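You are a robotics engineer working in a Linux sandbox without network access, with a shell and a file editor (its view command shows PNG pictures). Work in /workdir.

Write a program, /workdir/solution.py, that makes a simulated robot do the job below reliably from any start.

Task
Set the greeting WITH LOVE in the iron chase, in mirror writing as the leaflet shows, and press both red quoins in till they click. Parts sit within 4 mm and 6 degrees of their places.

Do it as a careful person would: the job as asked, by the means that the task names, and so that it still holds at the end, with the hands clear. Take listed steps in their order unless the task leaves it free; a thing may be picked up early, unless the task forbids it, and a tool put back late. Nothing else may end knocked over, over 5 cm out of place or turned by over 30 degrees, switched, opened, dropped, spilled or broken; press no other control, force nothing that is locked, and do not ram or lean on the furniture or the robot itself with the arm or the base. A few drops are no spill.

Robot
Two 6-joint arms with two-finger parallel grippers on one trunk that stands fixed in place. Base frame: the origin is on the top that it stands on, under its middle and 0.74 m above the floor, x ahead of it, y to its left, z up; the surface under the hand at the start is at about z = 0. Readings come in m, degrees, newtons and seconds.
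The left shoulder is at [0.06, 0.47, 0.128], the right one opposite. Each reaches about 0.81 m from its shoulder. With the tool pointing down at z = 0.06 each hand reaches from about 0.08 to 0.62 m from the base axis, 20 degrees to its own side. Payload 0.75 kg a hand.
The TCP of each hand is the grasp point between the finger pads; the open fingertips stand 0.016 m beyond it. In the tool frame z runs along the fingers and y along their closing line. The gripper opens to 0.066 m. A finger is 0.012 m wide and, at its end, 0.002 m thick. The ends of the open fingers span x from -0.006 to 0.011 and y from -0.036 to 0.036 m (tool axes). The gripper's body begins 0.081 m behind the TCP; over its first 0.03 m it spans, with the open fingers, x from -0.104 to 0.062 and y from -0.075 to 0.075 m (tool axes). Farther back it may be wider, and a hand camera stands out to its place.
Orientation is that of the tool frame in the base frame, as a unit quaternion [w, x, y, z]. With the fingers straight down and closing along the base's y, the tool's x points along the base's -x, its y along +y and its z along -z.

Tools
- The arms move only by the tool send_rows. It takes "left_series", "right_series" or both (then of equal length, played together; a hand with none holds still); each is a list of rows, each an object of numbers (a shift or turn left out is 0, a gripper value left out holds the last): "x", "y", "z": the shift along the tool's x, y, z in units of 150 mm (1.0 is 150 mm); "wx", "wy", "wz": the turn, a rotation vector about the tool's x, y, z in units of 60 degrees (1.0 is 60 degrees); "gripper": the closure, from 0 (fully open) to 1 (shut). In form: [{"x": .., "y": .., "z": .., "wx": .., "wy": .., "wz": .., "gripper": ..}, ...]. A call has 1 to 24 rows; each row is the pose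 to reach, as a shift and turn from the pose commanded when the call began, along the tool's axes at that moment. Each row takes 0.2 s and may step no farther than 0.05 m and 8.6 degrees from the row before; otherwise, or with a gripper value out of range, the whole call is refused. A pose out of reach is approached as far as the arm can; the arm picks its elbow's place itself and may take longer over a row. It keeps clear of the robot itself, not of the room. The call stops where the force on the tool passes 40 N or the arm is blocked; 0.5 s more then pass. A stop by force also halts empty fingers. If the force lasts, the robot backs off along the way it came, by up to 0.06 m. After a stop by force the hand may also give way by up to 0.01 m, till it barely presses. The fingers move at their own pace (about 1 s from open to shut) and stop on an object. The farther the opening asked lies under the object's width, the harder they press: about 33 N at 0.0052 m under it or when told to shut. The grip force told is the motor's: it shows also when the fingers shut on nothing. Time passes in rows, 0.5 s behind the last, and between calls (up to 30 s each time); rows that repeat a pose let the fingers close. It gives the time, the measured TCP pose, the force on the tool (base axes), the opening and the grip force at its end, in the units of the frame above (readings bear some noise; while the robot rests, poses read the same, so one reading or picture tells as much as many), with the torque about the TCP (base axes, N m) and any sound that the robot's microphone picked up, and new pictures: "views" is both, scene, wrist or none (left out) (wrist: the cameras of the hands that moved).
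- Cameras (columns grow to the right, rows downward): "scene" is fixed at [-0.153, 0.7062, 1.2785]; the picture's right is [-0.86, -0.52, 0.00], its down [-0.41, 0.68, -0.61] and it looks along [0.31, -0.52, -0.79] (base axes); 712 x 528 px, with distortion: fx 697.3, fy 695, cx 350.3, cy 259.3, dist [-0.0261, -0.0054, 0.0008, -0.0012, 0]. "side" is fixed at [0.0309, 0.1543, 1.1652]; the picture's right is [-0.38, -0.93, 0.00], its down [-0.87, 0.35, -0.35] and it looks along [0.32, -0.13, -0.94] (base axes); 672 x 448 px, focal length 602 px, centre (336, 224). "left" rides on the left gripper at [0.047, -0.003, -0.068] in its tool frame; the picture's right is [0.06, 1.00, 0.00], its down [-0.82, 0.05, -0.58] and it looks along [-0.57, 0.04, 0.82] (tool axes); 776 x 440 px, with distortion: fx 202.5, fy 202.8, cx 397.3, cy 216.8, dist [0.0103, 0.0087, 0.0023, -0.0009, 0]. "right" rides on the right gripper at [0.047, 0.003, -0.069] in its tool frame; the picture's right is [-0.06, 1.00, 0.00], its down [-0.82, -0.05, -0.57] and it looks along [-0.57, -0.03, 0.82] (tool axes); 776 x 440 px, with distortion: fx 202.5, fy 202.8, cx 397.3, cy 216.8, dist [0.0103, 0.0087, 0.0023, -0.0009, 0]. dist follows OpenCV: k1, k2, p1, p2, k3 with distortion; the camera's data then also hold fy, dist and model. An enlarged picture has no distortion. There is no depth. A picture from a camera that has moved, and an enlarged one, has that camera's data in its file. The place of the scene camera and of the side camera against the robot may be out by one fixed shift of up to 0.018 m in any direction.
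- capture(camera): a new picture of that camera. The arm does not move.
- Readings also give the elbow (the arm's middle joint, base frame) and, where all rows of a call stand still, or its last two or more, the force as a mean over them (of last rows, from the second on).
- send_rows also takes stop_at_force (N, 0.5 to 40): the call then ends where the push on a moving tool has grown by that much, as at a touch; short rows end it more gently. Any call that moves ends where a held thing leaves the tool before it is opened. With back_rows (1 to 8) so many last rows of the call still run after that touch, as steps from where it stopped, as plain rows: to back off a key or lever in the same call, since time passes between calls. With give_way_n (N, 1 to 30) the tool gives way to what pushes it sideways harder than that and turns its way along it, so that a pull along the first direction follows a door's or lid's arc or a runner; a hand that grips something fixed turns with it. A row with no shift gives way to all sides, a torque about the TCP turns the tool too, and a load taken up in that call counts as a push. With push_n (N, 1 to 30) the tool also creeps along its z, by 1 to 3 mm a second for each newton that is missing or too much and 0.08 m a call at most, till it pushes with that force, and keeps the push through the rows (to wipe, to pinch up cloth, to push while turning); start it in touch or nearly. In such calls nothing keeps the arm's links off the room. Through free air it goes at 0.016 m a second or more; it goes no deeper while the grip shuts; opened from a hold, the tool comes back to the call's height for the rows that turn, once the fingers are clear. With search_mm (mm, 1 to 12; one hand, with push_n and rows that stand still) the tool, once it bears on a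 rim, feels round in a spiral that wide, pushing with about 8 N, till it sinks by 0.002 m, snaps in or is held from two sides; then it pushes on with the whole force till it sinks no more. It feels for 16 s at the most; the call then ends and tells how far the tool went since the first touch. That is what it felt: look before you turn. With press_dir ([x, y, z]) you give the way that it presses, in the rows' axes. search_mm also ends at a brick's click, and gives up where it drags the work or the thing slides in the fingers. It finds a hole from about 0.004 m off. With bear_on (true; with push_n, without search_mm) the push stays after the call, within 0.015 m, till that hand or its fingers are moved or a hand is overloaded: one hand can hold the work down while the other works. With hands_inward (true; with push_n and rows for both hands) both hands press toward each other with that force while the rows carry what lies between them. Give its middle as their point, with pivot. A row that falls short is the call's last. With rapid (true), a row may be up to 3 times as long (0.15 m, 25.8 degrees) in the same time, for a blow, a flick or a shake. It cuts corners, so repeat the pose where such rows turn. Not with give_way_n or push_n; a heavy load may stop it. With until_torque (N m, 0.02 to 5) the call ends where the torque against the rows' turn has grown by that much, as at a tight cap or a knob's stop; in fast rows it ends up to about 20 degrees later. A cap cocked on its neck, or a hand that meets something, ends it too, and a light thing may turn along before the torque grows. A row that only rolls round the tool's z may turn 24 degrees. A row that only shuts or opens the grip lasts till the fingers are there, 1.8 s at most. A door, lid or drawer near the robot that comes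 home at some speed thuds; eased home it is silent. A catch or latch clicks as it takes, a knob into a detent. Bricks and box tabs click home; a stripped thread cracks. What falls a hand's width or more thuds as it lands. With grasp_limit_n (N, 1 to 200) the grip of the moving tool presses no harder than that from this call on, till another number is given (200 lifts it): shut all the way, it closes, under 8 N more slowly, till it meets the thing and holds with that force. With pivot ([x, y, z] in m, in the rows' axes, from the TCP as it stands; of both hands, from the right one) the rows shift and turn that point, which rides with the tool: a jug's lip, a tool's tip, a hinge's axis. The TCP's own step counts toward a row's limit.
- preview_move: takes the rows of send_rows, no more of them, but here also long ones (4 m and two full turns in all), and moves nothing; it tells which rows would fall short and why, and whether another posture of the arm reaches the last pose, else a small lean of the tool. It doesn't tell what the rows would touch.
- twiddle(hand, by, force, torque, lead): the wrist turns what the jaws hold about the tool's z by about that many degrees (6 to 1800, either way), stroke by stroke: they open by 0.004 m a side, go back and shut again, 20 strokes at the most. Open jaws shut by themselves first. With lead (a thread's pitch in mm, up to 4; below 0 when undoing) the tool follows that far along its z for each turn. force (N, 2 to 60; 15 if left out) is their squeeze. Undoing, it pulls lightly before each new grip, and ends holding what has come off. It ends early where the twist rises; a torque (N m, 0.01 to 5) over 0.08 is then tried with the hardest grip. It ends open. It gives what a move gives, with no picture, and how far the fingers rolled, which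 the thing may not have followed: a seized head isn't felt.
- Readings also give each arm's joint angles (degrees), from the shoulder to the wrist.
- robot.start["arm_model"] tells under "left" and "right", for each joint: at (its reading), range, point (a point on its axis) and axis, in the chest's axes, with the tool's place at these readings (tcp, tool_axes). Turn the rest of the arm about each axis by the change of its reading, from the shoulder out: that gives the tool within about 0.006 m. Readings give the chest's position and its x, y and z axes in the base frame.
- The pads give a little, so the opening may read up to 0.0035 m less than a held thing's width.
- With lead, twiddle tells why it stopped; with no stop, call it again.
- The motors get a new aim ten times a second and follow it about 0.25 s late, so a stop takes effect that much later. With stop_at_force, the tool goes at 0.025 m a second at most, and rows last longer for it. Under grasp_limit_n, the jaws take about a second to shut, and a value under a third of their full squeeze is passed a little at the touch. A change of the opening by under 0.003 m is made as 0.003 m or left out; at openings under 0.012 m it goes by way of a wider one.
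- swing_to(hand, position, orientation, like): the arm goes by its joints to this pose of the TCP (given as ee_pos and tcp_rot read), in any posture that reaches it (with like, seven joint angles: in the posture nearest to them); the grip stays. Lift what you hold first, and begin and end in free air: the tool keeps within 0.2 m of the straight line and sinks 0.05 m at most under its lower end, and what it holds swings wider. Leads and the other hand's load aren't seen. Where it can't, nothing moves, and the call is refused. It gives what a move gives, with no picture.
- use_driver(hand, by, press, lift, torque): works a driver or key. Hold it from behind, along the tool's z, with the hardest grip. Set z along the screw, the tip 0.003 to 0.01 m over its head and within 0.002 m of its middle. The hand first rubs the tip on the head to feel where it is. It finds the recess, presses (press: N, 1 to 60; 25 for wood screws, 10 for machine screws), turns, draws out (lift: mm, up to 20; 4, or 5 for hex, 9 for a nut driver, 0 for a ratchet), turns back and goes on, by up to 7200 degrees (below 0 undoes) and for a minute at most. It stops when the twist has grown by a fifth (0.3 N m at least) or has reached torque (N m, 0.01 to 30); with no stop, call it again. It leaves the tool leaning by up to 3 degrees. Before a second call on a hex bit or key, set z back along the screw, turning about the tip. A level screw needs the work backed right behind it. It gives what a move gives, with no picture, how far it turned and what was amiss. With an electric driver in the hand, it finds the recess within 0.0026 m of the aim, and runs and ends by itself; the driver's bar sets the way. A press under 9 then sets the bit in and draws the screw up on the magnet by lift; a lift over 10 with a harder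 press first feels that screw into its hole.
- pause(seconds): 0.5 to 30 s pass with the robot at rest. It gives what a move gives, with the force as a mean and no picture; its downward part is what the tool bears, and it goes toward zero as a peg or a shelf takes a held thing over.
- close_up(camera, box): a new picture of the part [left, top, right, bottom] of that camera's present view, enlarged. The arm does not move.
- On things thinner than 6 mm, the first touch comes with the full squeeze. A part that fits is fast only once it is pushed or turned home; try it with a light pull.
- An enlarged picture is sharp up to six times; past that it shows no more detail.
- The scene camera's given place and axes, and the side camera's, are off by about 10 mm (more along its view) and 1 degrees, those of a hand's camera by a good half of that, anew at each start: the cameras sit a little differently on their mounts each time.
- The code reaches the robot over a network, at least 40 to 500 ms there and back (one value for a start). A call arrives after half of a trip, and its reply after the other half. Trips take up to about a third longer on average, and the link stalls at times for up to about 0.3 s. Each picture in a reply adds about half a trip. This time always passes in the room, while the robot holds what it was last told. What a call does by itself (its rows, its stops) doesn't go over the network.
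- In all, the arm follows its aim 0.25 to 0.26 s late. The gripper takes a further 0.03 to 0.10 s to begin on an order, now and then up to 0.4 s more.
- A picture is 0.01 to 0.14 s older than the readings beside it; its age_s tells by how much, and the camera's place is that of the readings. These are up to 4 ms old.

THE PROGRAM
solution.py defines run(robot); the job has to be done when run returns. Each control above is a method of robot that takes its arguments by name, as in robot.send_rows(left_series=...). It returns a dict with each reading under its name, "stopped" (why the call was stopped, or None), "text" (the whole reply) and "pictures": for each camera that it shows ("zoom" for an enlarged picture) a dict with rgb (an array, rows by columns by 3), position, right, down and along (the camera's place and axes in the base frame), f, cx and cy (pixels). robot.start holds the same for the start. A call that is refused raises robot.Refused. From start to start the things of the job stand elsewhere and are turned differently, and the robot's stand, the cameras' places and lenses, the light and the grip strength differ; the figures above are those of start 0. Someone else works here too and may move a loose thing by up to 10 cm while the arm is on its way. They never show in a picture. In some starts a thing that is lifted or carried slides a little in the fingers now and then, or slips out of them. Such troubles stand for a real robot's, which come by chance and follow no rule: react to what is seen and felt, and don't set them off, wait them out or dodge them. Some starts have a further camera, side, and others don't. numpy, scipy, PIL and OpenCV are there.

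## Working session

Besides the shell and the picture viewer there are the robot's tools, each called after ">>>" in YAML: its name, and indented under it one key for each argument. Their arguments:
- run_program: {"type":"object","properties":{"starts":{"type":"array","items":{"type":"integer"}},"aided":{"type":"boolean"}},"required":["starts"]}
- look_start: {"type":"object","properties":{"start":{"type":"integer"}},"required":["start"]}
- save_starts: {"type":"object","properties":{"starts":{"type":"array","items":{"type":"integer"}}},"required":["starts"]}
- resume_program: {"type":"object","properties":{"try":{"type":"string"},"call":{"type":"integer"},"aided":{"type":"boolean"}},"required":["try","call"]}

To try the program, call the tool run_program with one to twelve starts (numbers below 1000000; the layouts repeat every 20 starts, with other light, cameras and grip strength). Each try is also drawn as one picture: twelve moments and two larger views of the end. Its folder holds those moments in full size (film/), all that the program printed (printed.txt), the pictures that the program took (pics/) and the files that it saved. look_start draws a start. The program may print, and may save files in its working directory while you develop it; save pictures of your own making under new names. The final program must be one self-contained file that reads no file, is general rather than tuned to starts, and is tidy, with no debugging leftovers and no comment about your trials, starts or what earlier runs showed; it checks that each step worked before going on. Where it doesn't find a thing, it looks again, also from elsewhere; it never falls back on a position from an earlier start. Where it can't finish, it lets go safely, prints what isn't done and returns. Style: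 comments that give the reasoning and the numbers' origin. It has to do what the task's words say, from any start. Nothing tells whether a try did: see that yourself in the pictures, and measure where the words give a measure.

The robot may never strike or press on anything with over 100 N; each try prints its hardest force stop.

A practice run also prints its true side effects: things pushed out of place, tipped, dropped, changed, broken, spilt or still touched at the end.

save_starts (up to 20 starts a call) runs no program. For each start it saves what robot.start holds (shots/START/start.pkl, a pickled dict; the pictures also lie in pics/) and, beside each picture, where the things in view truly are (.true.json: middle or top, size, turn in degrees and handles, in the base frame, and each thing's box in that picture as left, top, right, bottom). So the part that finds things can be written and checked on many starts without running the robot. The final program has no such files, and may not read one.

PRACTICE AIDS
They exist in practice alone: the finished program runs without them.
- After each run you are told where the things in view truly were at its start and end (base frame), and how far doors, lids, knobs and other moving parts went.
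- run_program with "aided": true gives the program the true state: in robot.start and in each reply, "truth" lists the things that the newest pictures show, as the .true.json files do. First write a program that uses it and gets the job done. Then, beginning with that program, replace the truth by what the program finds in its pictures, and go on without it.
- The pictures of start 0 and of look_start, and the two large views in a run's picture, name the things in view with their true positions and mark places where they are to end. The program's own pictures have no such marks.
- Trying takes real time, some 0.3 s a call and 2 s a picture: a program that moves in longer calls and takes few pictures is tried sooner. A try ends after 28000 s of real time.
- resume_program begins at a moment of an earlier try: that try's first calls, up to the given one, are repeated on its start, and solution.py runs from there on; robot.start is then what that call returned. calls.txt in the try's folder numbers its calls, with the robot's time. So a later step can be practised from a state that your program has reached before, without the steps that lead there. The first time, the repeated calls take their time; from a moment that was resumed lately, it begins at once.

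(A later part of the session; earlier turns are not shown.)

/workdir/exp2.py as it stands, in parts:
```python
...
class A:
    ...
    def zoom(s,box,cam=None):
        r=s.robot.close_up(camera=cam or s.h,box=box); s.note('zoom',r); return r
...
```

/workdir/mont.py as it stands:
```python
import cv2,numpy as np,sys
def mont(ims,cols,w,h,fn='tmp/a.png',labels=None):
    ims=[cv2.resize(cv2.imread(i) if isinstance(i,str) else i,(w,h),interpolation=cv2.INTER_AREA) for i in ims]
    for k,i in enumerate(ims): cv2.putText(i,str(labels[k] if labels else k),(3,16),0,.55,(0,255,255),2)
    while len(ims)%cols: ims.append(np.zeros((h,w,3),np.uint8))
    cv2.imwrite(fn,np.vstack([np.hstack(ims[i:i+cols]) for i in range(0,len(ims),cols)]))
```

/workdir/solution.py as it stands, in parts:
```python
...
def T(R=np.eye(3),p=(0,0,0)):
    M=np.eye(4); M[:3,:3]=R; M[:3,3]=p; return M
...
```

View /workdir/tmp/b.png

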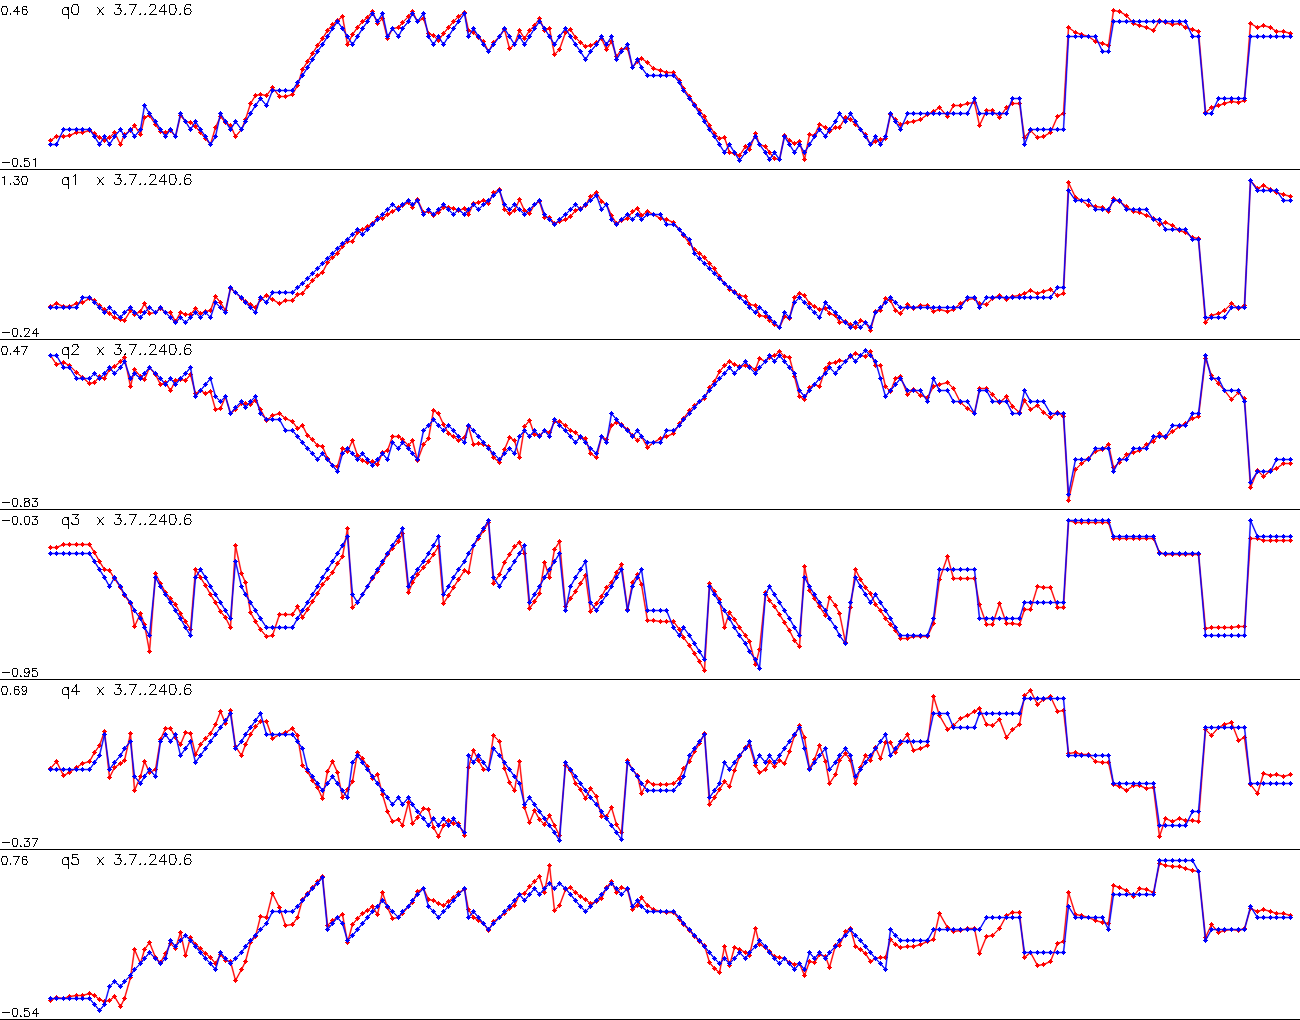

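```bash
mkdir -p /workdir/src && cd /workdir && cat > src/p1_geo.py <<'E'
"""Set WITH LOVE in the iron chase and press both quoins home.

The right arm does all the work and its hand camera all the looking. Lengths are in
mm and angles in radians; a pose is a 4 x 4 matrix in the base frame.
"""
import itertools

import cv2
import numpy as np
from scipy.optimize import least_squares
from scipy.spatial.transform import Rotation

DEG = np.pi / 180
X, Y, Z = np.eye(3)
DOWN = np.diag([-1.0, 1.0, -1.0])   # tool axes with the fingers straight down
inv = np.linalg.inv
norm = np.linalg.norm


class Trouble(Exception):
    """A step did not work out; the message says which."""


# ---------------------------------------------------------------- geometry

def turn(vector):
    return cv2.Rodrigues(np.asarray(vector, float))[0]


def turn_of(rotation):
    return Rotation.from_matrix(rotation).as_rotvec()


def pose(place=(0, 0, 0), rotation=np.eye(3)):
    result = np.eye(4)
    result[:3, :3], result[:3, 3] = rotation, place
    return result


def twist(six):
    """The pose made of a shift and a rotation vector."""
    return pose(six[:3], turn(six[3:]))


def twist_of(frame):
    return np.r_[frame[:3, 3], turn_of(frame[:3, :3])]


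def apply(frame, points):
    return np.asarray(points, float) @ frame[:3, :3].T + frame[:3, 3]


def unit(vector):
    return vector / (norm(vector, axis=-1, keepdims=True) + 1e-12)


def squared_up(columns):
    """The rotation nearest to three rounded axes."""
    u, _, v = np.linalg.svd(np.column_stack(columns))
    return u @ v


def wrapped(angle):
    return (angle + np.pi) % (2 * np.pi) - np.pi


def yaw_of(frame):
    return np.arctan2(frame[1, 0], frame[0, 0])


def tilt_of(frame):
    return np.arccos(np.clip(frame[2, 2], -1, 1))


def corners(low, high):
    return np.array(list(itertools.product(*zip(low, high))), float)


E
cat > src/p2_arm.py <<'E'
# ---------------------------------------------------------------- the arm

JOINTS = [0, 1, 3, 4, 5, 6]     # of the seven readings, the third is a dummy
# Rows stay well inside the 50 mm and 8.6 degrees allowed, as friction leads come on top.
ROW_SHIFT, ROW_TURN = 32.0, 6.3 * DEG
# Half the width of each joint's dead band, as slow command ramps show it.
DEAD_BAND = np.array([0.30, 0.55, 0.38, 0.28, 0.22, 0.25]) * DEG


class Arm:
    """The right arm: its kinematics, their calibration, and moves that beat friction.

    Three poses differ: the commanded one, the one read from the motors (joints q) and
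    the true one. Callers deal in true poses only.
    """

    def __init__(self, robot):
        self.robot = robot
        start = robot.start
        model = start['arm_model']['right']
        chest = np.array(start['chest position']) * 1000
        points = np.array(model['point'])[JOINTS] * 1000 + chest
        tool = pose(np.array(model['tcp']) * 1000 + chest, squared_up(model['tool_axes']))
        self.shoulder = points[1]
        self.upper, self.fore = norm(points[2] - points[1]), norm(points[4] - points[2])
        self.hand = norm(tool[:3, 3] - points[4])
        # The upper arm is cranked: the elbow stands ahead of the shoulder's reading.
        at = np.array(model['at'])[JOINTS] * DEG
        elbow = (points[2] - points[1]) @ turn(at[0] * Z)
        self.crank = np.arctan2(elbow[0], elbow[2]) - at[1]
        self.limits = np.array(model['range'])[JOINTS] * DEG
        self.told_mount = inv(tool) @ camera_pose(start['pictures']['right'])
        self.errors = np.zeros(18)      # joint offsets, camera mount, give under load
        # Per joint, command minus reading = [1, load, direction] . friction: a Kalman filter.
        self.friction = np.c_[np.zeros(6), np.zeros(6), DEAD_BAND]
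        self.doubt = np.array([np.diag([0.3, 0.2, 0.15]) ** 2 * DEG ** 2] * 6)
        self.q = at
        self.log = []
        self.take(start)
        self.command, self.in_step = self.chain(self.q)[0], False

    def chain(self, q):
        """Tool pose, joint axes and joint places for the joint angles q."""
        waist = turn(q[0] * Z)
        elbow = self.shoulder + waist @ turn((q[1] + self.crank) * Y)[:, 2] * self.upper
        fore = waist @ turn((q[1] + q[2]) * Y)
        wrist = elbow + fore[:, 2] * self.fore
        rolled = fore @ turn(q[3] * Z)
        hand = rolled @ turn(q[4] * Y) @ turn(q[5] * Z)
        axes = np.array([Z, waist[:, 1], waist[:, 1], fore[:, 2], rolled[:, 1], hand[:, 2]])
        places = np.array([self.shoulder, self.shoulder, elbow, wrist, wrist, wrist])
        return pose(wrist + hand[:, 2] * self.hand, hand), axes, places

    def joints(self, tool):
        """Joint angles for a tool pose, elbow up and wrist unflipped; None if too far."""
        wrist = tool[:3, 3] - tool[:3, 2] * self.hand - self.shoulder
        span = norm(wrist)
        bend = (span ** 2 - self.upper ** 2 - self.fore ** 2) / (2 * self.upper * self.fore)
        if abs(bend) >= 1:
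            return None
        bend = np.arccos(bend)
        upper = (np.arctan2(np.hypot(*wrist[:2]), wrist[2])
                 - np.arctan2(self.fore * np.sin(bend), self.upper + self.fore * np.cos(bend)))
        waist = np.arctan2(wrist[1], wrist[0])
        rest = (turn(waist * Z) @ turn((upper + bend) * Y)).T @ tool[:3, :3]
        return np.array([waist, upper - self.crank, bend + self.crank,
                         np.arctan2(rest[1, 2], rest[0, 2]), np.arccos(np.clip(rest[2, 2], -1, 1)),
                         np.arctan2(rest[2, 1], -rest[2, 0])])

    def load(self, q):
        """Gravity's torque on each joint in N m, from rough masses of the three links."""
        tool, axes, places = self.chain(q)
        masses = ((1, 0.8, (places[1] + places[2]) / 2), (2, 0.9, (places[2] + places[3]) / 2),
                  (5, 1.0, apply(tool, (-15, 0, -115))))
        torque = np.zeros(6)
        for last, kilos, centre in masses:
            lever = (centre - places[:last + 1]) / 1000
            torque[:last + 1] += kilos * 9.81 * (axes[:last + 1, 1] * lever[:, 0]
                                                 - axes[:last + 1, 0] * lever[:, 1])
        return torque

    def misreading(self, q):
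        return self.errors[:6] + self.errors[12:] * self.load(q)

    def tool(self, q=None):
        q = self.q if q is None else q
        return self.chain(q + self.misreading(q))[0]

    def mount(self):
        return self.told_mount @ twist(self.errors[6:12])

    def solve(self, tool):
        """The readings at which the tool truly has this pose; None if it is out of range."""
        q = self.joints(tool)
        if q is None:
            return None
        q = wrapped(q - self.misreading(q - self.misreading(q)))
        # 3 degrees inside the limits, and short of the stretched elbow and straight wrist.
        inside = (q > self.limits[:, 0] + 3 * DEG) & (q < self.limits[:, 1] - 3 * DEG)
        usable = q[2] > self.crank + 14 * DEG and q[4] > 12 * DEG and abs(q[3]) < 75 * DEG
        return q if inside.all() and usable else None

    def jacobian(self, q, point):
        _, axes, places = self.chain(q)
        return np.r_[np.cross(axes, point - places).T, axes.T]

    def take(self, reply):
        """Note a reply's readings; the position refines the coarser joint angles."""
        self.reply = reply
        q = np.array(reply['right_joint angles'])[JOINTS] * DEG
        place = self.chain(q)[0][:3, 3]
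        slope = self.jacobian(q, place)[:3]
        miss = np.array(reply['right_ee_pos']) * 1000 - place
        self.q = q + slope.T @ np.linalg.solve(slope @ slope.T + 100 ** 2 * np.eye(3), miss)
        self.opening = reply['right_gripper_width'] * 1000

    def lead(self, q, direction=np.zeros(6)):
        """How far the command must lie past q for the joints to get there."""
        return (self.friction * np.c_[np.ones(6), self.load(q), direction]).sum(1)

    def learn(self, q, direction, seen):
        """Update the friction model with the command-minus-reading seen after a free move."""
        features = np.c_[np.ones(6), self.load(q), direction]
        for j in np.flatnonzero(np.abs(direction) == 1):
            self.doubt[j, 0, 0] += (0.04 * DEG) ** 2      # the offset wanders with posture
            spread = self.doubt[j] @ features[j]
            gain = spread / (features[j] @ spread + (0.1 * DEG) ** 2)
            miss = seen[j] - features[j] @ self.friction[j]
            self.friction[j] += gain * np.clip(miss, -0.5 * DEG, 0.5 * DEG)
            self.doubt[j] -= np.outer(gain, spread)

    def resync(self):
        """Rows are relative to the command, so pin it down once with an absolute move."""
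        goal = self.chain(self.q + self.lead(self.q))[0]
        x, y, z, w = Rotation.from_matrix(goal[:3, :3]).as_quat()
        self.take(self.robot.swing_to(hand='right', position=list(goal[:3, 3] / 1000),
                                      orientation=[w, x, y, z],
                                      like=list(self.reply['right_joint angles'])))
        self.command, self.in_step = goal, True

    def rows(self, commands):
        scale = np.r_[[150] * 3, [60 * DEG] * 3]
        return [dict(zip(('x', 'y', 'z', 'wx', 'wy', 'wz'),
                         (twist_of(inv(self.command) @ command) / scale).tolist()))
                for command in commands]

    def play(self, aims, opening=None, **options):
        """Send joint aims as rows. False if the robot stopped or fell short on the way."""
        commands = [self.chain(aim)[0] for aim in aims]
        while commands:
            # 20 rows keep a call's whole turn under half a circle.
            batch, commands = commands[:20], commands[20:]
            rows = self.rows(batch)
            if opening is not None:
                rows = [dict(row, gripper=float(np.clip(1 - opening / 66, 0, 1))) for row in rows]
            self.take(self.robot.send_rows(right_series=rows, **options))
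            self.command = batch[-1]
            if self.reply['stopped'] or 'out of reach' in self.reply['text']:
                self.command, self.in_step = self.chain(self.q + self.lead(self.q))[0], False
                return False
        return True

    def between(self, start, end, pace):
        """Postures from start to end: the TCP keeps its course round the waist's axis."""
        ends = [self.chain(q)[0][:3, 3] - self.shoulder for q in (start, end)]
        polar = np.array([[np.hypot(x, y), np.arctan2(y, x), z] for x, y, z in ends])
        count = int(max(norm(ends[1] - ends[0]) / pace, np.abs(end - start).max() / ROW_TURN / 2)) + 1
        while True:
            path = [start]
            for share in np.arange(1, count) / count:
                q = start + share * (end - start)
                radius, bearing, height = polar[0] + share * (polar[1] - polar[0])
                place = self.shoulder + (radius * np.cos(bearing), radius * np.sin(bearing), height)
                exact = self.joints(pose(place, self.chain(q)[0][:3, :3]))
                usable = exact is not None and np.abs(wrapped(exact - q)).max() < 40 * DEG
                path.append(q + wrapped(exact - q) if usable else q)
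            poses = [self.chain(q)[0] for q in path + [end]]
            steps = np.array([twist_of(inv(a) @ b) for a, b in zip(poses, poses[1:])])
            excess = max(norm(steps[:, :3], axis=1).max() / ROW_SHIFT,
                         norm(steps[:, 3:], axis=1).max() / ROW_TURN)
            if excess <= 1:
                return path[1:] + [end]
            count = int(count * excess) + 1

    def drive(self, postures, pace=ROW_SHIFT, opening=None, free=True):
        """Pass through the postures, leading each joint by its dead band.

        At the end the command goes back to the middle of the band, which stops the creep.
        """
        path = [self.q]
        for q in postures:
            path += self.between(path[-1], q, pace)
        aims = []
        for before, q in zip(path, path[1:]):
            direction = np.clip((q - before) / (0.02 * DEG), -1, 1)
            aims.append(q + self.lead(q, direction))
        arrived = self.play(aims + [aims[-1]] * 2 + [q + self.lead(q)], opening)
        self.log.append((path[0], path[-1], direction, aims[-1], self.q, free, arrived))
        if arrived and free and self.in_step:
            self.learn(self.q, direction, aims[-1] - self.q)
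        return arrived

    def move(self, *goals, **options):
        postures = [self.solve(goal) for goal in goals]
        if any(q is None for q in postures):
            raise Trouble('a pose is out of reach')
        if not self.drive(postures, **options):
            raise Trouble('the arm was stopped: ' + (self.reply['stopped'] or 'out of reach'))

    def trim(self, goal, point=(0, 0, 16), within=0.35, tries=6):
        """Bring a point of the tool, and the tool's roll, accurately to the goal pose.

        The two middle wrist joints slip in jumps of 0.4 degrees (1.4 mm at the tips), so
        they stay put unless they are far out, and the other four make up for them.
        """
        for _ in range(tries):
            now = self.tool()
            miss = np.r_[apply(goal, point) - apply(now, point), turn_of(goal[:3, :3] @ now[:3, :3].T)]
            slope = self.jacobian(self.q, apply(now, point))
            change = np.linalg.solve(slope, miss)
            active = np.abs(change) > np.array([0, 0, 0, 0.8, 0.8, 0.2]) * DEG
            if norm(miss[:3]) < within and not active[3:].any():
                break
            weights = np.r_[1, 1, 1, [10] * 3]
            change = np.zeros(6)
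            change[active] = np.linalg.lstsq(slope[:, active] * weights[:, None], miss * weights, rcond=None)[0]
            if not self.drive([self.q + change]):
                raise Trouble('the arm was stopped')

    def set_opening(self, opening, rows=3):
        rows = [{'gripper': float(np.clip(1 - opening / 66, 0, 1))}] * rows
        self.take(self.robot.send_rows(right_series=rows))


def camera_pose(picture):
    return pose(np.array(picture['position']) * 1000,
                squared_up([picture['right'], picture['down'], picture['along']]))


E
python - <<'E'
import sys,pickle; sys.path.insert(0,'/workdir')
src=open('/workdir/src/p1_geo.py').read()+open('/workdir/src/p2_arm.py').read(); exec(src)
np.set_printoptions(suppress=True,precision=3,linewidth=170)
class R: pass
for s in (0,2,7,9,16):
    r=R(); r.start=pickle.load(open(f'/workdir/shots/{s}/start.pkl','rb')); a=Arm(r)
    print(a.shoulder,a.upper,a.fore,a.hand,a.crank/DEG,a.told_mount[:3,3], (a.joints(a.chain(a.q)[0])-a.q).round(6))
r.start=pickle.load(open(f'/workdir/shots/2/start.pkl','rb')); a=Arm(r)
log=pickle.load(open('/workdir/runs/005_start2/log.pkl','rb')); E=[];D=[]
for tag,rr,cp,cR in log:
    if tag=='go':
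        q=np.array(rr['right_joint angles'])[JOINTS]*DEG; E.append(a.chain(q)[0][:3,3]-np.array(rr['right_ee_pos'])*1000); a.take(rr)
    if tag=='zoom':
        q2=a.joints(camera_pose(rr['pictures']['zoom'])@inv(a.told_mount)); D.append(wrapped(q2-a.q)/DEG)
print(np.mean(E,0),np.std(E,0)); print(np.mean(D,0),np.std(D,0))
E
```

```text
[  60.1 -470.   128. ] 305.91139239982544 299.96249765595707 199.7289413179773 11.225655982593759 [ 48.067   3.568 -67.95 ] [-0. -0.  0. -0.  0. -0.]
[  59.8 -470.1  128.2] 305.87554658716994 300.01309971399587 199.83448150907287 11.222085773077051 [ 47.637   2.883 -67.853] [-0.  0.  0. -0.  0. -0.]
[  60.  -470.   127.8] 305.9078619453904 299.9372767763287 199.82827627740775 11.232287354634773 [ 47.291   1.712 -68.039] [-0.  0. -0.  0.  0. -0.]
[  59.9 -470.1  128. ] 305.9095454542077 299.9684316724011 199.7303682467941 11.225666491531115 [ 48.18    3.607 -67.723] [-0. -0.  0. -0. -0. -0.]
[  60.1 -470.   128. ] 305.8949656336306 299.99959999973333 199.7322708026923 11.223945926549348 [ 48.159   3.116 -67.805] [-0.  0. -0.  0. -0.  0.]Traceback (most recent call last):
  File "<stdin>", line 14, in <module>
TypeError: unsupported operand type(s) for -: 'NoneType' and 'float'
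```

```bash
cd /workdir && python - <<'E'
import sys,pickle; sys.path.insert(0,'/workdir')
src=open('/workdir/src/p1_geo.py').read()+open('/workdir/src/p2_arm.py').read(); exec(src)
np.set_printoptions(suppress=True,precision=3,linewidth=170)
class R: pass
for s in (2,9,16):
  r=R(); r.start=pickle.load(open(f'/workdir/shots/{s}/start.pkl','rb')); a=Arm(r)
  log=pickle.load(open(f'/workdir/runs/005_start{s}/log.pkl','rb')); E=[];D=[]
  for tag,rr,cp,cR in log:
    if tag=='go':
        q=np.array(rr['right_joint angles'])[JOINTS]*DEG; E.append(a.chain(q)[0][:3,3]-np.array(rr['right_ee_pos'])*1000); a.take(rr)
    if tag=='zoom' and len(D)<24:
        q2=a.joints(camera_pose(rr['pictures']['zoom'])@inv(a.told_mount)); D.append(wrapped(q2-a.q)/DEG)
  print(np.mean(E,0),np.std(E,0)); print(np.mean(D,0),np.std(D,0))
E
```

```text
[-0.211 -0.105  0.088] [0.224 0.21  0.273]
[ 0.082 -0.143  0.199 -0.033 -0.039  0.163] [0.064 0.066 0.083 0.036 0.06  0.087]
[-0.137 -0.147 -0.079] [0.213 0.191 0.253]
[ 0.145 -0.008  0.022  0.02   0.028  0.212] [0.141 0.17  0.222 0.069 0.064 0.143]
[0.031 0.021 0.034] [0.195 0.221 0.212]
[ 0.117 -0.049  0.05   0.013 -0.003  0.191] [0.103 0.121 0.152 0.065 0.056 0.108]
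```

```bash
cd /workdir && python - <<'E'
import sys,pickle; sys.path.insert(0,'/workdir')
src=open('/workdir/src/p1_geo.py').read()+open('/workdir/src/p2_arm.py').read(); exec(src)
np.set_printoptions(suppress=True,precision=2,linewidth=170)
class R: pass
for s in (2,9):
  r=R(); r.start=pickle.load(open(f'/workdir/shots/{s}/start.pkl','rb')); a=Arm(r)
  st=r.start; print(st['right_ee_pos'],st['arm_model']['right']['tcp'],st['chest position'])
  log=pickle.load(open(f'/workdir/runs/005_start{s}/log.pkl','rb')); E=[];D=[]
  for tag,rr,cp,cR in log:
    if tag=='go': a.take(rr); t=rr['time_s']
    if tag=='zoom' and len(D)<12:
        D.append(0); print(twist_of(inv(a.chain(a.q)[0])@camera_pose(rr['pictures']['zoom'])@inv(a.told_mount))/np.r_[1,1,1,[DEG]*3], (a.q/DEG).round(0), list(rr), rr['pictures']['zoom']['age_s'])
E
```

```text
[0.3199, -0.475, 0.29] [0.3197, -0.4752, 0.162] [-0.0002, -0.0001, 0.1282]
[ 0.69 -0.37  0.01  0.03 -0.01  0.01] [37.  6. 95.  5. 79. 36.] ['stopped', 'text', '2.29 times; it has an f, cx and cy of its own', 'truth', 'pictures'] 0.028
[-0.   -0.93  0.33 -0.   -0.01  0.09] [38. 15. 83. -1. 88. 68.] ['stopped', 'text', '2.02 times; it has an f, cx and cy of its own', 'truth', 'pictures'] 0.022
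[-0.45 -1.31 -0.07 -0.02 -0.06  0.04] [ 37.  -4. 102.  -0.  76.  96.] ['stopped', 'text', '2.07 times; it has an f, cx and cy of its own', 'truth', 'pictures'] 0.015
[-0.92 -1.13  0.12 -0.07 -0.09  0.05] [ 40.  -1. 103.  -2.  77. 130.] ['stopped', 'text', '2.06 times; it has an f, cx and cy of its own', 'truth', 'pictures'] 0.042
[-1.05 -0.73  0.36 -0.07 -0.04  0.08] [ 30.   9.  85.   2.  94. 139.] ['stopped', 'text', '2.33 times; it has an f, cx and cy of its own', 'truth', 'pictures'] 0.027
[-0.8  -0.8   0.25 -0.06 -0.08  0.08] [ 41.   2.  95.  -3.  82. 132.] ['stopped', 'text', '2.08 times; it has an f, cx and cy of its own', 'truth', 'pictures'] 0.031
[ 0.19 -0.86  0.12 -0.   -0.03  0.07] [42. 16. 87. -8. 81. 89.] ['stopped', 'text', '1.96 times; it has an f, cx and cy of its own', 'truth', 'pictures'] 0.024
[ 0.5  -0.27 -0.32 -0.06 -0.06  0.03] [ 47.   6. 102. -12.  68.  52.] ['stopped', 'text', '1.94 times; it has an f, cx and cy of its own', 'truth', 'pictures'] 0.016
[ 0.03  0.75  0.03  0.01 -0.    0.08] [46. 12. 80. -4. 92.  2.] ['stopped', 'text', '1.98 times; it has an f, cx and cy of its own', 'truth', 'pictures'] 0.042
[-0.16  1.   -0.04  0.01  0.02  0.02] [ 46.  10.  89.  -3.  79. -42.] ['stopped', 'text', '2.08 times; it has an f, cx and cy of its own', 'truth', 'pictures'] 0.035
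[-0.99  0.84  0.05 -0.05  0.01  0.08] [ 47.  16.  75.  -1.  97. -82.] ['stopped', 'text', '2.08 times; it has an f, cx and cy of its own', 'truth', 'pictures'] 0.037
[-1.56  0.46 -0.07 -0.08 -0.04  0.14] [  41.   -6.  103.    4.   80. -129.] ['stopped', 'text', '2.49 times; it has an f, cx and cy of its own', 'truth', 'pictures'] 0.03
[0.259, -0.3297, 0.3473] [0.2589, -0.3298, 0.2194] [-0.0001, -0.0001, 0.128]
[ 0.32 -0.34  0.32  0.02  0.01  0.05] [37.  6. 94.  6. 79. 36.] ['stopped', 'text', '2.27 times; it has an f, cx and cy of its own', 'truth', 'pictures'] 0.042
[ 0.1  -0.73  0.19  0.03 -0.07  0.09] [38. 15. 83. -0. 88. 67.] ['stopped', 'text', '2.00 times; it has an f, cx and cy of its own', 'truth', 'pictures'] 0.035
[ 0.05 -1.61 -0.22  0.03 -0.09  0.02] [ 37.  -4. 102.   0.  76.  96.] ['stopped', 'text', '2.03 times; it has an f, cx and cy of its own', 'truth', 'pictures'] 0.025
[-0.45 -2.08 -0.01  0.03 -0.08  0.11] [ 40.  -1. 103.  -1.  77. 130.] ['stopped', 'text', '2.03 times; it has an f, cx and cy of its own', 'truth', 'pictures'] 0.038
[-1.15 -1.92  0.3   0.01 -0.16  0.12] [ 29.   9.  86.   3.  94. 139.] ['stopped', 'text', '2.34 times; it has an f, cx and cy of its own', 'truth', 'pictures'] 0.031
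[-0.66 -2.28 -0.11  0.01 -0.12  0.  ] [ 41.   2.  96.  -3.  82. 132.] ['stopped', 'text', '2.08 times; it has an f, cx and cy of its own', 'truth', 'pictures'] 0.027
[ 0.39 -1.05  0.03  0.03 -0.04  0.06] [42. 16. 86. -8. 82. 89.] ['stopped', 'text', '1.96 times; it has an f, cx and cy of its own', 'truth', 'pictures'] 0.043
[ 0.24 -0.02  0.1  -0.01 -0.01  0.05] [ 47.   6. 102. -12.  68.  52.] ['stopped', 'text', '1.97 times; it has an f, cx and cy of its own', 'truth', 'pictures'] 0.026
[-0.73  0.73  0.08 -0.06 -0.01  0.06] [46. 12. 79. -4. 92.  2.] ['stopped', 'text', '1.98 times; it has an f, cx and cy of its own', 'truth', 'pictures'] 0.053
[-1.76  0.86  0.17 -0.12 -0.04  0.11] [ 46.  10.  89.  -3.  79. -43.] ['stopped', 'text', '2.09 times; it has an f, cx and cy of its own', 'truth', 'pictures'] 0.035
[-2.66 -0.42 -0.08 -0.07 -0.09  0.11] [ 47.  17.  75.  -0.  97. -82.] ['stopped', 'text', '2.10 times; it has an f, cx and cy of its own', 'truth', 'pictures'] 0.052
[-2.89 -1.    0.21 -0.11 -0.16  0.08] [  41.   -6.  103.    4.   80. -129.] ['stopped', 'text', '2.52 times; it has an f, cx and cy of its own', 'truth', 'pictures'] 0.045
```

```bash
cd /workdir && cat > src/p3_view.py <<'E'
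# ---------------------------------------------------------------- pictures

# Cross-sections of one finger in tool axes, from the task's figures and the hand camera's
# pictures: z, least and most x, and the inner and outer face's distance from the pad's tip.
FINGER = np.array([[16, -2, 8.5, 0, 1.5], [0, -9, 12, 1.5, 10], [-35, -22, 25, 5, 30],
                   [-70, -30, 30, 5, 32]], float)
FINGERTIP = np.array([3.3, 0, 16])      # middle of the line on which the two tips grip
CLEAR_RAY = unit(np.array([-0.08, 0, 1]))   # in tool axes: the camera's view past the fingers


def finger_corners(opening, side):
    return np.array([(x, side * (opening / 2 + y), z) for z, *rest in FINGER
                     for x in rest[:2] for y in rest[2:]])


class View:
    """An enlarged picture of the hand camera, with the arm's posture at that moment."""

    def __init__(self, arm, picture):
        self.arm, self.q, self.opening = arm, arm.q, arm.opening
        self.f, self.centre = picture['f'], np.array([picture['cx'], picture['cy']])
        self.rgb = cv2.GaussianBlur(picture['rgb'], (0, 0), 0.8)
        self.height, self.width = self.rgb.shape[:2]

    def camera(self):
        return self.arm.tool(self.q) @ self.arm.mount()

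    def pixels(self, points):
        """Where points given in the camera's axes show."""
        return points[..., :2] / np.maximum(points[..., 2:], 1.0) * self.f + self.centre

    def sample(self, image, pixels):
        return cv2.remap(image, pixels.astype(np.float32), None, cv2.INTER_LINEAR,
                         borderMode=cv2.BORDER_REPLICATE)

    def clear(self, covers=()):
        """Mask of what neither the fingers nor the convex covers (base frame) hide."""
        mask = np.zeros((self.height, self.width), np.uint8)
        mask[3:-3, 3:-3] = 1
        to_camera = inv(self.camera())
        solids = [apply(to_camera, cover) for cover in covers]
        solids += [apply(inv(self.arm.mount()), finger_corners(self.opening, side)) for side in (-1, 1)]
        for solid in solids:
            if solid[:, 2].max() > 1:
                hull = cv2.convexHull(np.clip(self.pixels(solid), -2e4, 2e4).astype(np.int32))
                cv2.fillConvexPoly(mask, hull, 0)
                cv2.polylines(mask, [hull], True, 0, int(self.f / 60) + 1)   # half a degree of margin
        return mask


def photograph(arm, points=None, margin=8):
    """Enlarge the part of the view that holds the points, or the strip beside the fingers."""
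    whole = arm.robot.start['pictures']['right']
    size = np.array(whole['rgb'].shape[1::-1])
    low, high = size * (0.245, 0), size * (0.76, 0.515)
    if points is not None:
        seen = apply(inv(arm.tool() @ arm.mount()), points)
        pixels = seen[:, :2] / np.maximum(seen[:, 2:], 1.0) * whole['f'] + (whole['cx'], whole['cy'])
        low, high = np.clip([pixels.min(0) - margin, pixels.max(0) + margin], 0, size)
        # Keep the picture's shape, and no more than the six times that stay sharp.
        half = size / 2 * max(((high - low) / size).max(), 1 / 6)
        middle = np.clip((low + high) / 2, half, size - half)
        low, high = middle - half, middle + half
    reply = arm.robot.close_up(camera='right', box=[int(v) for v in np.r_[low, high]])
    return View(arm, reply['pictures']['zoom'])


def viewpoint(arm, point, distance, spin=0.0, lean=0.0, side=0.0):
    """A tool pose that has the point in clear view; it leans out as far as reach demands."""
    bearing = np.arctan2(*(point - arm.shoulder)[1::-1])
    seen = arm.mount()[:3, 3] + distance * CLEAR_RAY
    for more in np.arange(0, 50, 5) * DEG:
        axes = turn(bearing * Z) @ turn(-(lean + more) * Y) @ turn(side * X) @ DOWN @ turn(spin * Z)
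        tool = pose(point - axes @ seen, axes)
        q = arm.solve(tool)
        if q is not None and q[2] > 45 * DEG:
            return tool
    return None


E
cat > src/dev_data.py <<'E'
import pickle
def run(robot):
    arm=Arm(robot); out=[]
    st=robot.start
    p=np.array(st['left_ee_pos'])
    if p[1]<.3:
        w,x,y,z=st['left_tcp_rot']; R=Rotation.from_quat([x,y,z,w]).as_matrix(); d=R.T@(np.array([.33,.47,.28])-p)/.15
        robot.send_rows(left_series=[dict(zip('xyz',(d*i/16).tolist())) for i in range(1,17)])
    arm.resync()
    def keep(tag,v): out.append((tag,v.q,v.opening,v.f,v.centre))
    for r,b in ((210,35),(360,60),(510,55),(640,55),(640,22),(510,8),(360,12),(230,-10)):
        pt=arm.shoulder*[1,1,0]+[r*np.cos(b*DEG),r*np.sin(b*DEG),25]
        arm.move(viewpoint(arm,pt,340)); keep('survey',photograph(arm))
    ch=[t for t in st['truth'] if t['name']=='iron chase']
    if not ch: ch=[t for t in robot.capture(camera='scene')['truth'] if t['name']=='iron chase']
    C=pose(np.array(ch[0]['centre'])*[1000,1000,0]+[0,0,9],turn(ch[0]['yaw']*DEG*Z))
    for dist,spin,lean,side in ((260,0,0,0),(200,50,22,0),(190,100,0,24),(200,150,-18,0),(170,90,0,0),(200,20,0,-24),(190,-40,-20,10),(170,-90,0,0),(200,-100,24,-14),(210,-150,0,18)):
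        arm.move(viewpoint(arm,C[:3,3]+[0,0,10],dist,spin*DEG,lean*DEG,side*DEG))
        keep('cal',photograph(arm,apply(C,corners((-101,-60,0),(101,60,16))),16))
    rng=np.random.default_rng(1); rep=[]
    for k in range(8):
        g=pose(C[:3,3]+rng.uniform(-1,1,3)*[40,70,5]+[0,0,85],turn(rng.choice([90,-90])*DEG*Z)@DOWN)
        if arm.solve(g) is None: continue
        arm.move(g); e=[]
        for i in range(4):
            m=twist_of(inv(g)@arm.tool()); e.append(np.r_[apply(inv(g)@arm.tool(),(0,0,16))-(0,0,16),m[3:]/DEG]); arm.trim(g,tries=1,within=.2)
        a=arm.tool(); arm.take(robot.pause(seconds=3)); e.append(twist_of(inv(a)@arm.tool())/np.r_[1,1,1,[DEG]*3])
        g2=g@pose((0,0,10)); arm.move(g2,pace=3); m=twist_of(inv(g2)@arm.tool()); e.append(np.r_[apply(inv(g2)@arm.tool(),(0,0,16))-(0,0,16),m[3:]/DEG])
        rep.append(e)
    for o in (66,34,0):
        arm.set_opening(o); keep('finger',photograph(arm,apply(arm.tool(),corners((-10,-40,0),(12,40,16)))))
    pickle.dump(dict(views=out,log=arm.log,rep=rep,friction=arm.friction),open('data.pkl','wb'))
E
cat > build.sh <<'E'
#!/bin/bash
cd /workdir; cat src/p?_*.py > core.py; if [ -n "$1" ]; then cat core.py src/$1.py > solution.py; else cp core.py solution.py; fi; python -m py_compile solution.py
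E
chmod +x build.sh; ./build.sh dev_data; python - <<'E'
import sys,pickle; sys.path.insert(0,'/workdir')
from core import *
np.set_printoptions(suppress=True,precision=1,linewidth=170)
class R: pass
r=R(); r.start=pickle.load(open(f'/workdir/shots/2/start.pkl','rb')); arm=Arm(r)
for rr,b in ((210,35),(360,60),(510,55),(640,55),(640,22),(510,8),(360,12),(230,-10)):
    pt=arm.shoulder*[1,1,0]+[rr*np.cos(b*DEG),rr*np.sin(b*DEG),25]; t=viewpoint(arm,pt,340); print(pt,t[:3,3],arm.solve(t)/DEG,tilt_of(t)/DEG)
for c in ([350,-217,19],[270,-219,19]):
  for dist,spin,lean,side in ((260,0,0,0),(200,50,22,0),(190,100,0,24),(200,150,-18,0),(170,90,0,0),(200,20,0,-24),(190,-40,-20,10),(170,-90,0,0),(200,-100,24,-14),(210,-150,0,18)):
    t=viewpoint(arm,np.array(c),dist,spin*DEG,lean*DEG,side*DEG); print(t[:3,3],arm.solve(t)/DEG,tilt_of(t)/DEG)
E
```

```text
[ 231.8 -349.6   25. ] [ 250.3 -340.2  296.1] [ 34.3 -22.8  99.7   0.  103.1  -0.7] 180.0
[ 239.8 -158.3   25. ] [ 252.6 -142.   296.1] [ 59.6   5.9  69.5   0.  104.6  -0.4] 180.0
[352.3 -52.3  25. ] [339.3 -76.  295.5] [ 54.6  22.3  46.3   0.1 101.3  -0.3] 169.99999999999994
[426.9  54.2  25. ] [374.2 -26.1 279.3] [54.6 22.5 52.4  0.2 80.  -0.4] 155.0
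[ 653.2 -230.4   25. ] [ 565.3 -269.   279.3] [21.6 22.5 52.4  0.2 80.  -0.4] 155.0
[ 564.8 -399.1   25. ] [ 538.6 -405.7  295.5] [  7.6  22.3  46.3   0.1 101.3  -0.3] 169.99999999999997
[ 411.9 -395.3   25. ] [ 432.6 -393.8  296.1] [ 11.6   5.9  69.5   0.  104.6  -0.4] 180.0
[ 286.3 -510.    25. ] [ 306.  -516.4  296.1] [-10.7 -19.2  96.7   0.  102.5  -0.7] 180.0
[ 372.2 -201.5  210.3] [40.7 10.3 80.3  0.  89.5 -0.4] 180.0
[ 342.7 -258.   147.7] [ 35.7 -11.9 121.6   2.7  48.4  43.2] 158.00000000000003
[ 395.  -281.5  117.2] [18.1 13.6 97.1 22.4 79.9 71. ] 156.0
[ 368.7 -218.4  153. ] [ 39.4  21.1  77.3  -0.5  99.6 148.3] 162.0
[ 370.2 -244.6  120.6] [ 36.    7.8 101.    0.   71.2  84.9] 180.0
[ 344.7 -167.1  144.7] [ 57.6  16.1  87.9 -23.1  83.7  40.6] 156.0
[ 402.4 -174.9  125.4] [ 37.   35.4  60.    8.9 105.1 -41.6] 157.7312555047031
[ 329.8 -189.4  120.6] [ 46.1   8.8  99.6   0.   71.5 -85. ] 180.0
[ 270.3 -203.5  127.5] [ 64.6  -9.8 125.4 -29.   51.6 -57.8] 152.42544650465234
[ 348.4 -253.7  159.1] [  27.3    3.9  100.4   17.7   80.5 -167.5] 162.0
[ 289.5 -200.2  210.3] [49.6 -0.9 94.5  0.  86.4 -0.5] 180.0
[ 269.2 -260.6  147.7] [ 43.3 -23.1 131.5   3.3  49.8  41.6] 158.00000000000003
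[ 324.5 -275.7  117.2] [ 23.5   4.5 109.7  21.8  78.   66.5] 156.0
[ 288.7 -217.5  153. ] [ 48.2  10.   93.5  -0.6  94.5 148.1] 162.0
[ 294.3 -243.1  120.6] [ 44.1  -2.3 113.8   0.   68.5  84. ] 180.0
[ 257.  -170.5  144.7] [ 69.    6.2 101.9 -22.9  81.   44.4] 156.0
[ 315.2 -169.2  125.4] [ 45.4  23.   80.7   8.5  97.  -43.4] 157.7312555047031
[ 245.7 -194.9  120.6] [ 56.   -1.3 112.6   0.   68.7 -84.1] 180.0
[ 189.1 -218.1  127.5] [ 79.4 -19.8 134.7 -29.7  54.8 -52.5] 152.42544650465234
[ 274.2 -255.5  159.1] [  33.8   -6.2  112.4   17.6   79.5 -170.4] 162.0
```

```bash
cd /workdir && sed -i 's/(640,55),(640,22),(510,8)/(640,52),(500,8)/' src/dev_data.py && ./build.sh dev_data
```

```text
(no output)
```

>>> run_program:
  starts: [7,17,0]
  aided: true

```text
start 7: the program ran to its end; ended at 190 s after 102 calls; force stops 0; side effects: none; picture: runs/010_start7/film.png
truly, at the start (base frame, m): iron chase middle [0.35, -0.217, 0.017], turned -90.0 degrees; wooden spacing bar middle [0.485, -0.217, 0.023], turned -90.0 degrees; letter o block middle [0.393, -0.049, 0.021], turned 122.0 degrees; letter t block middle [0.441, -0.189, 0.021], turned 91.0 degrees; heart block middle [0.212, 0.018, 0.021], turned -90.0 degrees; letter w block middle [0.215, -0.221, 0.021], turned -47.0 degrees; letter e block middle [0.497, 0.044, 0.021], turned -162.0 degrees; letter v block middle [0.21, -0.124, 0.021], turned -176.0 degrees; letter h block middle [0.243, -0.477, 0.021], turned 153.0 degrees; letter l block middle [0.237, -0.279, 0.021], turned 170.0 degrees; hexagon block middle [0.348, -0.464, 0.021], turned -97.0 degrees; letter i block middle [0.499, -0.354, 0.021], turned 81.0 degrees; red spring quoin middle [0.247, -0.354,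 0.019], turned -38.0 degrees; red spring quoin middle [0.172, -0.408, 0.011], turned -28.0 degrees; letter k block middle [0.27, 0.018, 0.021], turned -85.0 degrees; letter f block middle [0.344, -0.377, 0.021], turned -88.0 degrees
truly, at the end (base frame, m): iron chase middle [0.35, -0.217, 0.017], turned -90.0 degrees; wooden spacing bar middle [0.485, -0.217, 0.023], turned -90.0 degrees; letter o block middle [0.393, -0.049, 0.021], turned 122.0 degrees; letter t block middle [0.441, -0.189, 0.021], turned 91.0 degrees; heart block middle [0.212, 0.018, 0.021], turned -90.0 degrees; letter w block middle [0.215, -0.221, 0.021], turned -47.0 degrees; letter e block middle [0.497, 0.044, 0.021], turned -162.0 degrees; letter v block middle [0.21, -0.124, 0.021], turned -176.0 degrees; letter h block middle [0.243, -0.477, 0.021], turned 153.0 degrees; letter l block middle [0.237, -0.279, 0.021], turned 170.0 degrees; hexagon block middle [0.348, -0.464, 0.021], turned -97.0 degrees; letter i block middle [0.499, -0.354, 0.021], turned 81.0 degrees; red spring quoin middle [0.247, -0.354, 0.019], turned -38.0 degrees; red spring quoin middle [0.172, -0.408, 0.011], turned -28.0 degrees; green project board middle [0.38, -0.217, 0.009], turned -90.0 degrees; letter f block middle [0.344, -0.377, 0.021], turned -88.0 degrees

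start 17: the program ran to its end; ended at 220 s after 100 calls; force stops 0; side effects: none; picture: runs/010_start17/film.png
truly, at the start (base frame, m): iron chase middle [0.27, -0.219, 0.017], turned 55.0 degrees; wooden spacing bar middle [0.477, -0.21, 0.023], turned -90.0 degrees; letter o block middle [0.371, 0.066, 0.021], turned 18.0 degrees; letter t block middle [0.427, -0.174, 0.021], turned -13.0 degrees; heart block middle [0.436, 0.041, 0.021], turned -70.0 degrees; letter w block middle [0.529, -0.178, 0.021], turned 171.0 degrees; letter e block middle [0.184, -0.024, 0.019], turned 64.0 degrees; letter v block middle [0.174, -0.388, 0.017], turned 120.0 degrees; letter h block middle [0.301, -0.45, 0.021], turned 81.0 degrees; letter l block middle [0.277, -0.392, 0.021], turned -159.0 degrees; hexagon block middle [0.429, -0.295, 0.021], turned 61.0 degrees; letter i block middle [0.223, -0.407, 0.021], turned -178.0 degrees; red spring quoin middle [0.439, -0.37, 0.019], turned 58.0 degrees; red spring quoin middle [0.413, -0.426, 0.019], turned -47.0 degrees; letter f block middle [0.336, -0.37, 0.021], turned -88.0 degrees; brown spacer strip middle [0.455, 0.387, 0.021], turned -90.0 degrees
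truly, at the end (base frame, m): iron chase middle [0.27, -0.219, 0.017], turned 55.0 degrees; wooden spacing bar middle [0.477, -0.21, 0.023], turned -90.0 degrees; letter o block middle [0.371, 0.066, 0.021], turned 18.0 degrees; letter t block middle [0.427, -0.174, 0.021], turned -13.0 degrees; heart block middle [0.436, 0.041, 0.021], turned -70.0 degrees; letter w block middle [0.529, -0.178, 0.021], turned 171.0 degrees; letter e block middle [0.184, -0.024, 0.019], turned 64.0 degrees; letter v block middle [0.174, -0.388, 0.017], turned 120.0 degrees; letter h block middle [0.301, -0.45, 0.021], turned 81.0 degrees; letter l block middle [0.277, -0.392, 0.021], turned -159.0 degrees; hexagon block middle [0.429, -0.295, 0.021], turned 61.0 degrees; letter i block middle [0.223, -0.407, 0.021], turned -178.0 degrees; red spring quoin middle [0.439, -0.37, 0.019], turned 58.0 degrees; red spring quoin middle [0.413, -0.426, 0.019], turned -47.0 degrees; green project board middle [0.372, -0.21, 0.009], turned -90.0 degrees; letter f block middle [0.336, -0.37, 0.021], turned -88.0 degrees

start 0: the program ran to its end; ended at 204 s after 101 calls; force stops 0; side effects: none; picture: runs/010_start0/film.png
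truly, at the start (base frame, m): iron chase middle [0.326, -0.251, 0.017], turned -4.0 degrees; wooden spacing bar middle [0.485, -0.217, 0.023], turned -90.0 degrees; letter o block middle [0.211, -0.111, 0.021], turned 20.0 degrees; letter t block middle [0.506, 0.03, 0.021], turned 148.0 degrees; heart block middle [0.407, -0.069, 0.021], turned 27.0 degrees; letter w block middle [0.357, -0.148, 0.021], turned -167.0 degrees; letter e block middle [0.386, 0.074, 0.018], turned -57.0 degrees; letter v block middle [0.194, -0.427, 0.019], turned 52.0 degrees; letter h block middle [0.145, -0.323, 0.012], turned -39.0 degrees; letter l block middle [0.178, -0.211, 0.012], turned -88.0 degrees; hexagon block middle [0.263, -0.451, 0.021], turned -75.0 degrees; letter i block middle [0.411, -0.159, 0.021], turned 96.0 degrees; red spring quoin middle [0.523, -0.381, 0.019], turned 44.0 degrees; red spring quoin middle [0.555, -0.465, 0.019], turned -123.0 degrees; brown spacer strip middle [0.455, 0.387, 0.021], turned -90.0 degrees; teal back cover middle [0.35, 0.387, 0.037], turned -90.0 degrees
truly, at the end (base frame, m): iron chase middle [0.326, -0.251, 0.017], turned -4.0 degrees; wooden spacing bar middle [0.485, -0.217, 0.023], turned -90.0 degrees; letter o block middle [0.211, -0.111, 0.021], turned 20.0 degrees; letter t block middle [0.506, 0.03, 0.021], turned 148.0 degrees; heart block middle [0.407, -0.069, 0.021], turned 27.0 degrees; letter w block middle [0.357, -0.148, 0.021], turned -167.0 degrees; letter e block middle [0.386, 0.074, 0.018], turned -57.0 degrees; letter v block middle [0.194, -0.427, 0.019], turned 52.0 degrees; letter h block middle [0.145, -0.323, 0.012], turned -39.0 degrees; letter l block middle [0.178, -0.211, 0.012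], turned -88.0 degrees; hexagon block middle [0.263, -0.451, 0.021], turned -75.0 degrees; letter i block middle [0.411, -0.159, 0.021], turned 96.0 degrees; red spring quoin middle [0.523, -0.381, 0.019], turned 44.0 degrees; red spring quoin middle [0.555, -0.465, 0.019], turned -123.0 degrees; green project board middle [0.38, -0.217, 0.009], turned -90.0 degrees; letter f block middle [0.344, -0.377, 0.021], turned -88.0 degrees
```

```bash
cd /workdir && cat > off.py <<'E'
import pickle,glob,json,sys,time
from core import *
from mont import mont
np.set_printoptions(suppress=True,precision=2,linewidth=170)
U=np.r_[1,1,1,[DEG]*3]
class R: pass
def truth(s):
    T={}
    for f in glob.glob(f'shots/{s%20}/pics/*.true.json'):
        for th in json.load(open(f))['things']: T[(th['name'],tuple(th['centre']))]=th
    return list(T.values())
def loadrun(d):
    s=int(d.split('start')[-1]); D=pickle.load(open(d+'/data.pkl','rb')); r=R(); r.start=D.get('start') or pickle.load(open(f'shots/{s}/start.pkl','rb')); arm=Arm(r)
    fs=sorted(glob.glob(d+'/pics/*zoom.png')); V=[]
    for (tag,q,o,f,c),fn in zip(D['views'],fs):
        arm.q,arm.opening=q,o; v=View(arm,dict(rgb=cv2.imread(fn)[:,:,::-1].copy(),f=f,cx=c[0],cy=c[1])); v.tag=tag; v.fn=fn; V.append(v)
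    return arm,V,D,truth(s)
E
python - <<'E'
from off import *
for s in (7,17,0):
    arm,V,D,T=loadrun(f'runs/010_start{s}'); rep=np.array(D['rep']); print(s,'friction',(D['friction']/DEG).T)
    print('rms',np.sqrt((rep**2).mean(0)))
    if s==7: mont([np.where(v.clear()[...,None],v.rgb,v.rgb//2+[0,0,100]).astype(np.uint8)[:,:,::-1].copy() for v in V],4,480,272)
E
```

```text
7 friction [[-0.09  0.13 -0.29 -0.04 -0.08  0.04]
 [ 0.   -0.15 -0.1  -0.38 -0.2  -0.  ]
 [ 0.26  0.6   0.42  0.16  0.07  0.24]]
rms [[0.75 1.03 1.2  0.18 0.15 0.1 ]
 [0.79 0.73 0.63 0.23 0.19 0.18]
 [0.41 0.48 0.81 0.32 0.22 0.22]
 [0.39 0.87 0.85 0.5  0.25 0.28]
 [0.14 0.19 0.25 0.05 0.05 0.05]
 [0.72 0.58 0.46 0.14 0.16 0.1 ]]
17 friction [[ 0.1   0.36 -0.23  0.01 -0.08  0.2 ]
 [ 0.   -0.21 -0.06 -0.36  0.01 -0.05]
 [ 0.34  0.56  0.42  0.12  0.24  0.28]]
rms [[1.18 1.09 0.74 0.11 0.11 0.18]
 [0.62 0.77 1.15 0.13 0.17 0.16]
 [0.6  0.63 0.67 0.22 0.19 0.19]
 [0.62 0.47 0.58 0.16 0.17 0.23]
 [0.2  0.09 0.25 0.04 0.04 0.04]
 [0.34 0.55 0.81 0.13 0.15 0.15]]
0 friction [[-0.06  0.22 -0.26 -0.06 -0.16 -0.13]
 [ 0.   -0.18 -0.   -0.27 -0.35 -0.09]
 [ 0.37  0.6   0.29  0.12  0.15  0.21]]
rms [[1.49 1.47 1.1  0.18 0.14 0.15]
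 [1.05 0.52 0.57 0.17 0.21 0.15]
 [0.77 0.9  0.42 0.21 0.25 0.12]
 [0.69 0.75 0.26 0.23 0.21 0.12]
 [0.21 0.22 0.22 0.07 0.06 0.04]
 [0.51 1.02 1.39 0.16 0.13 0.14]]
```

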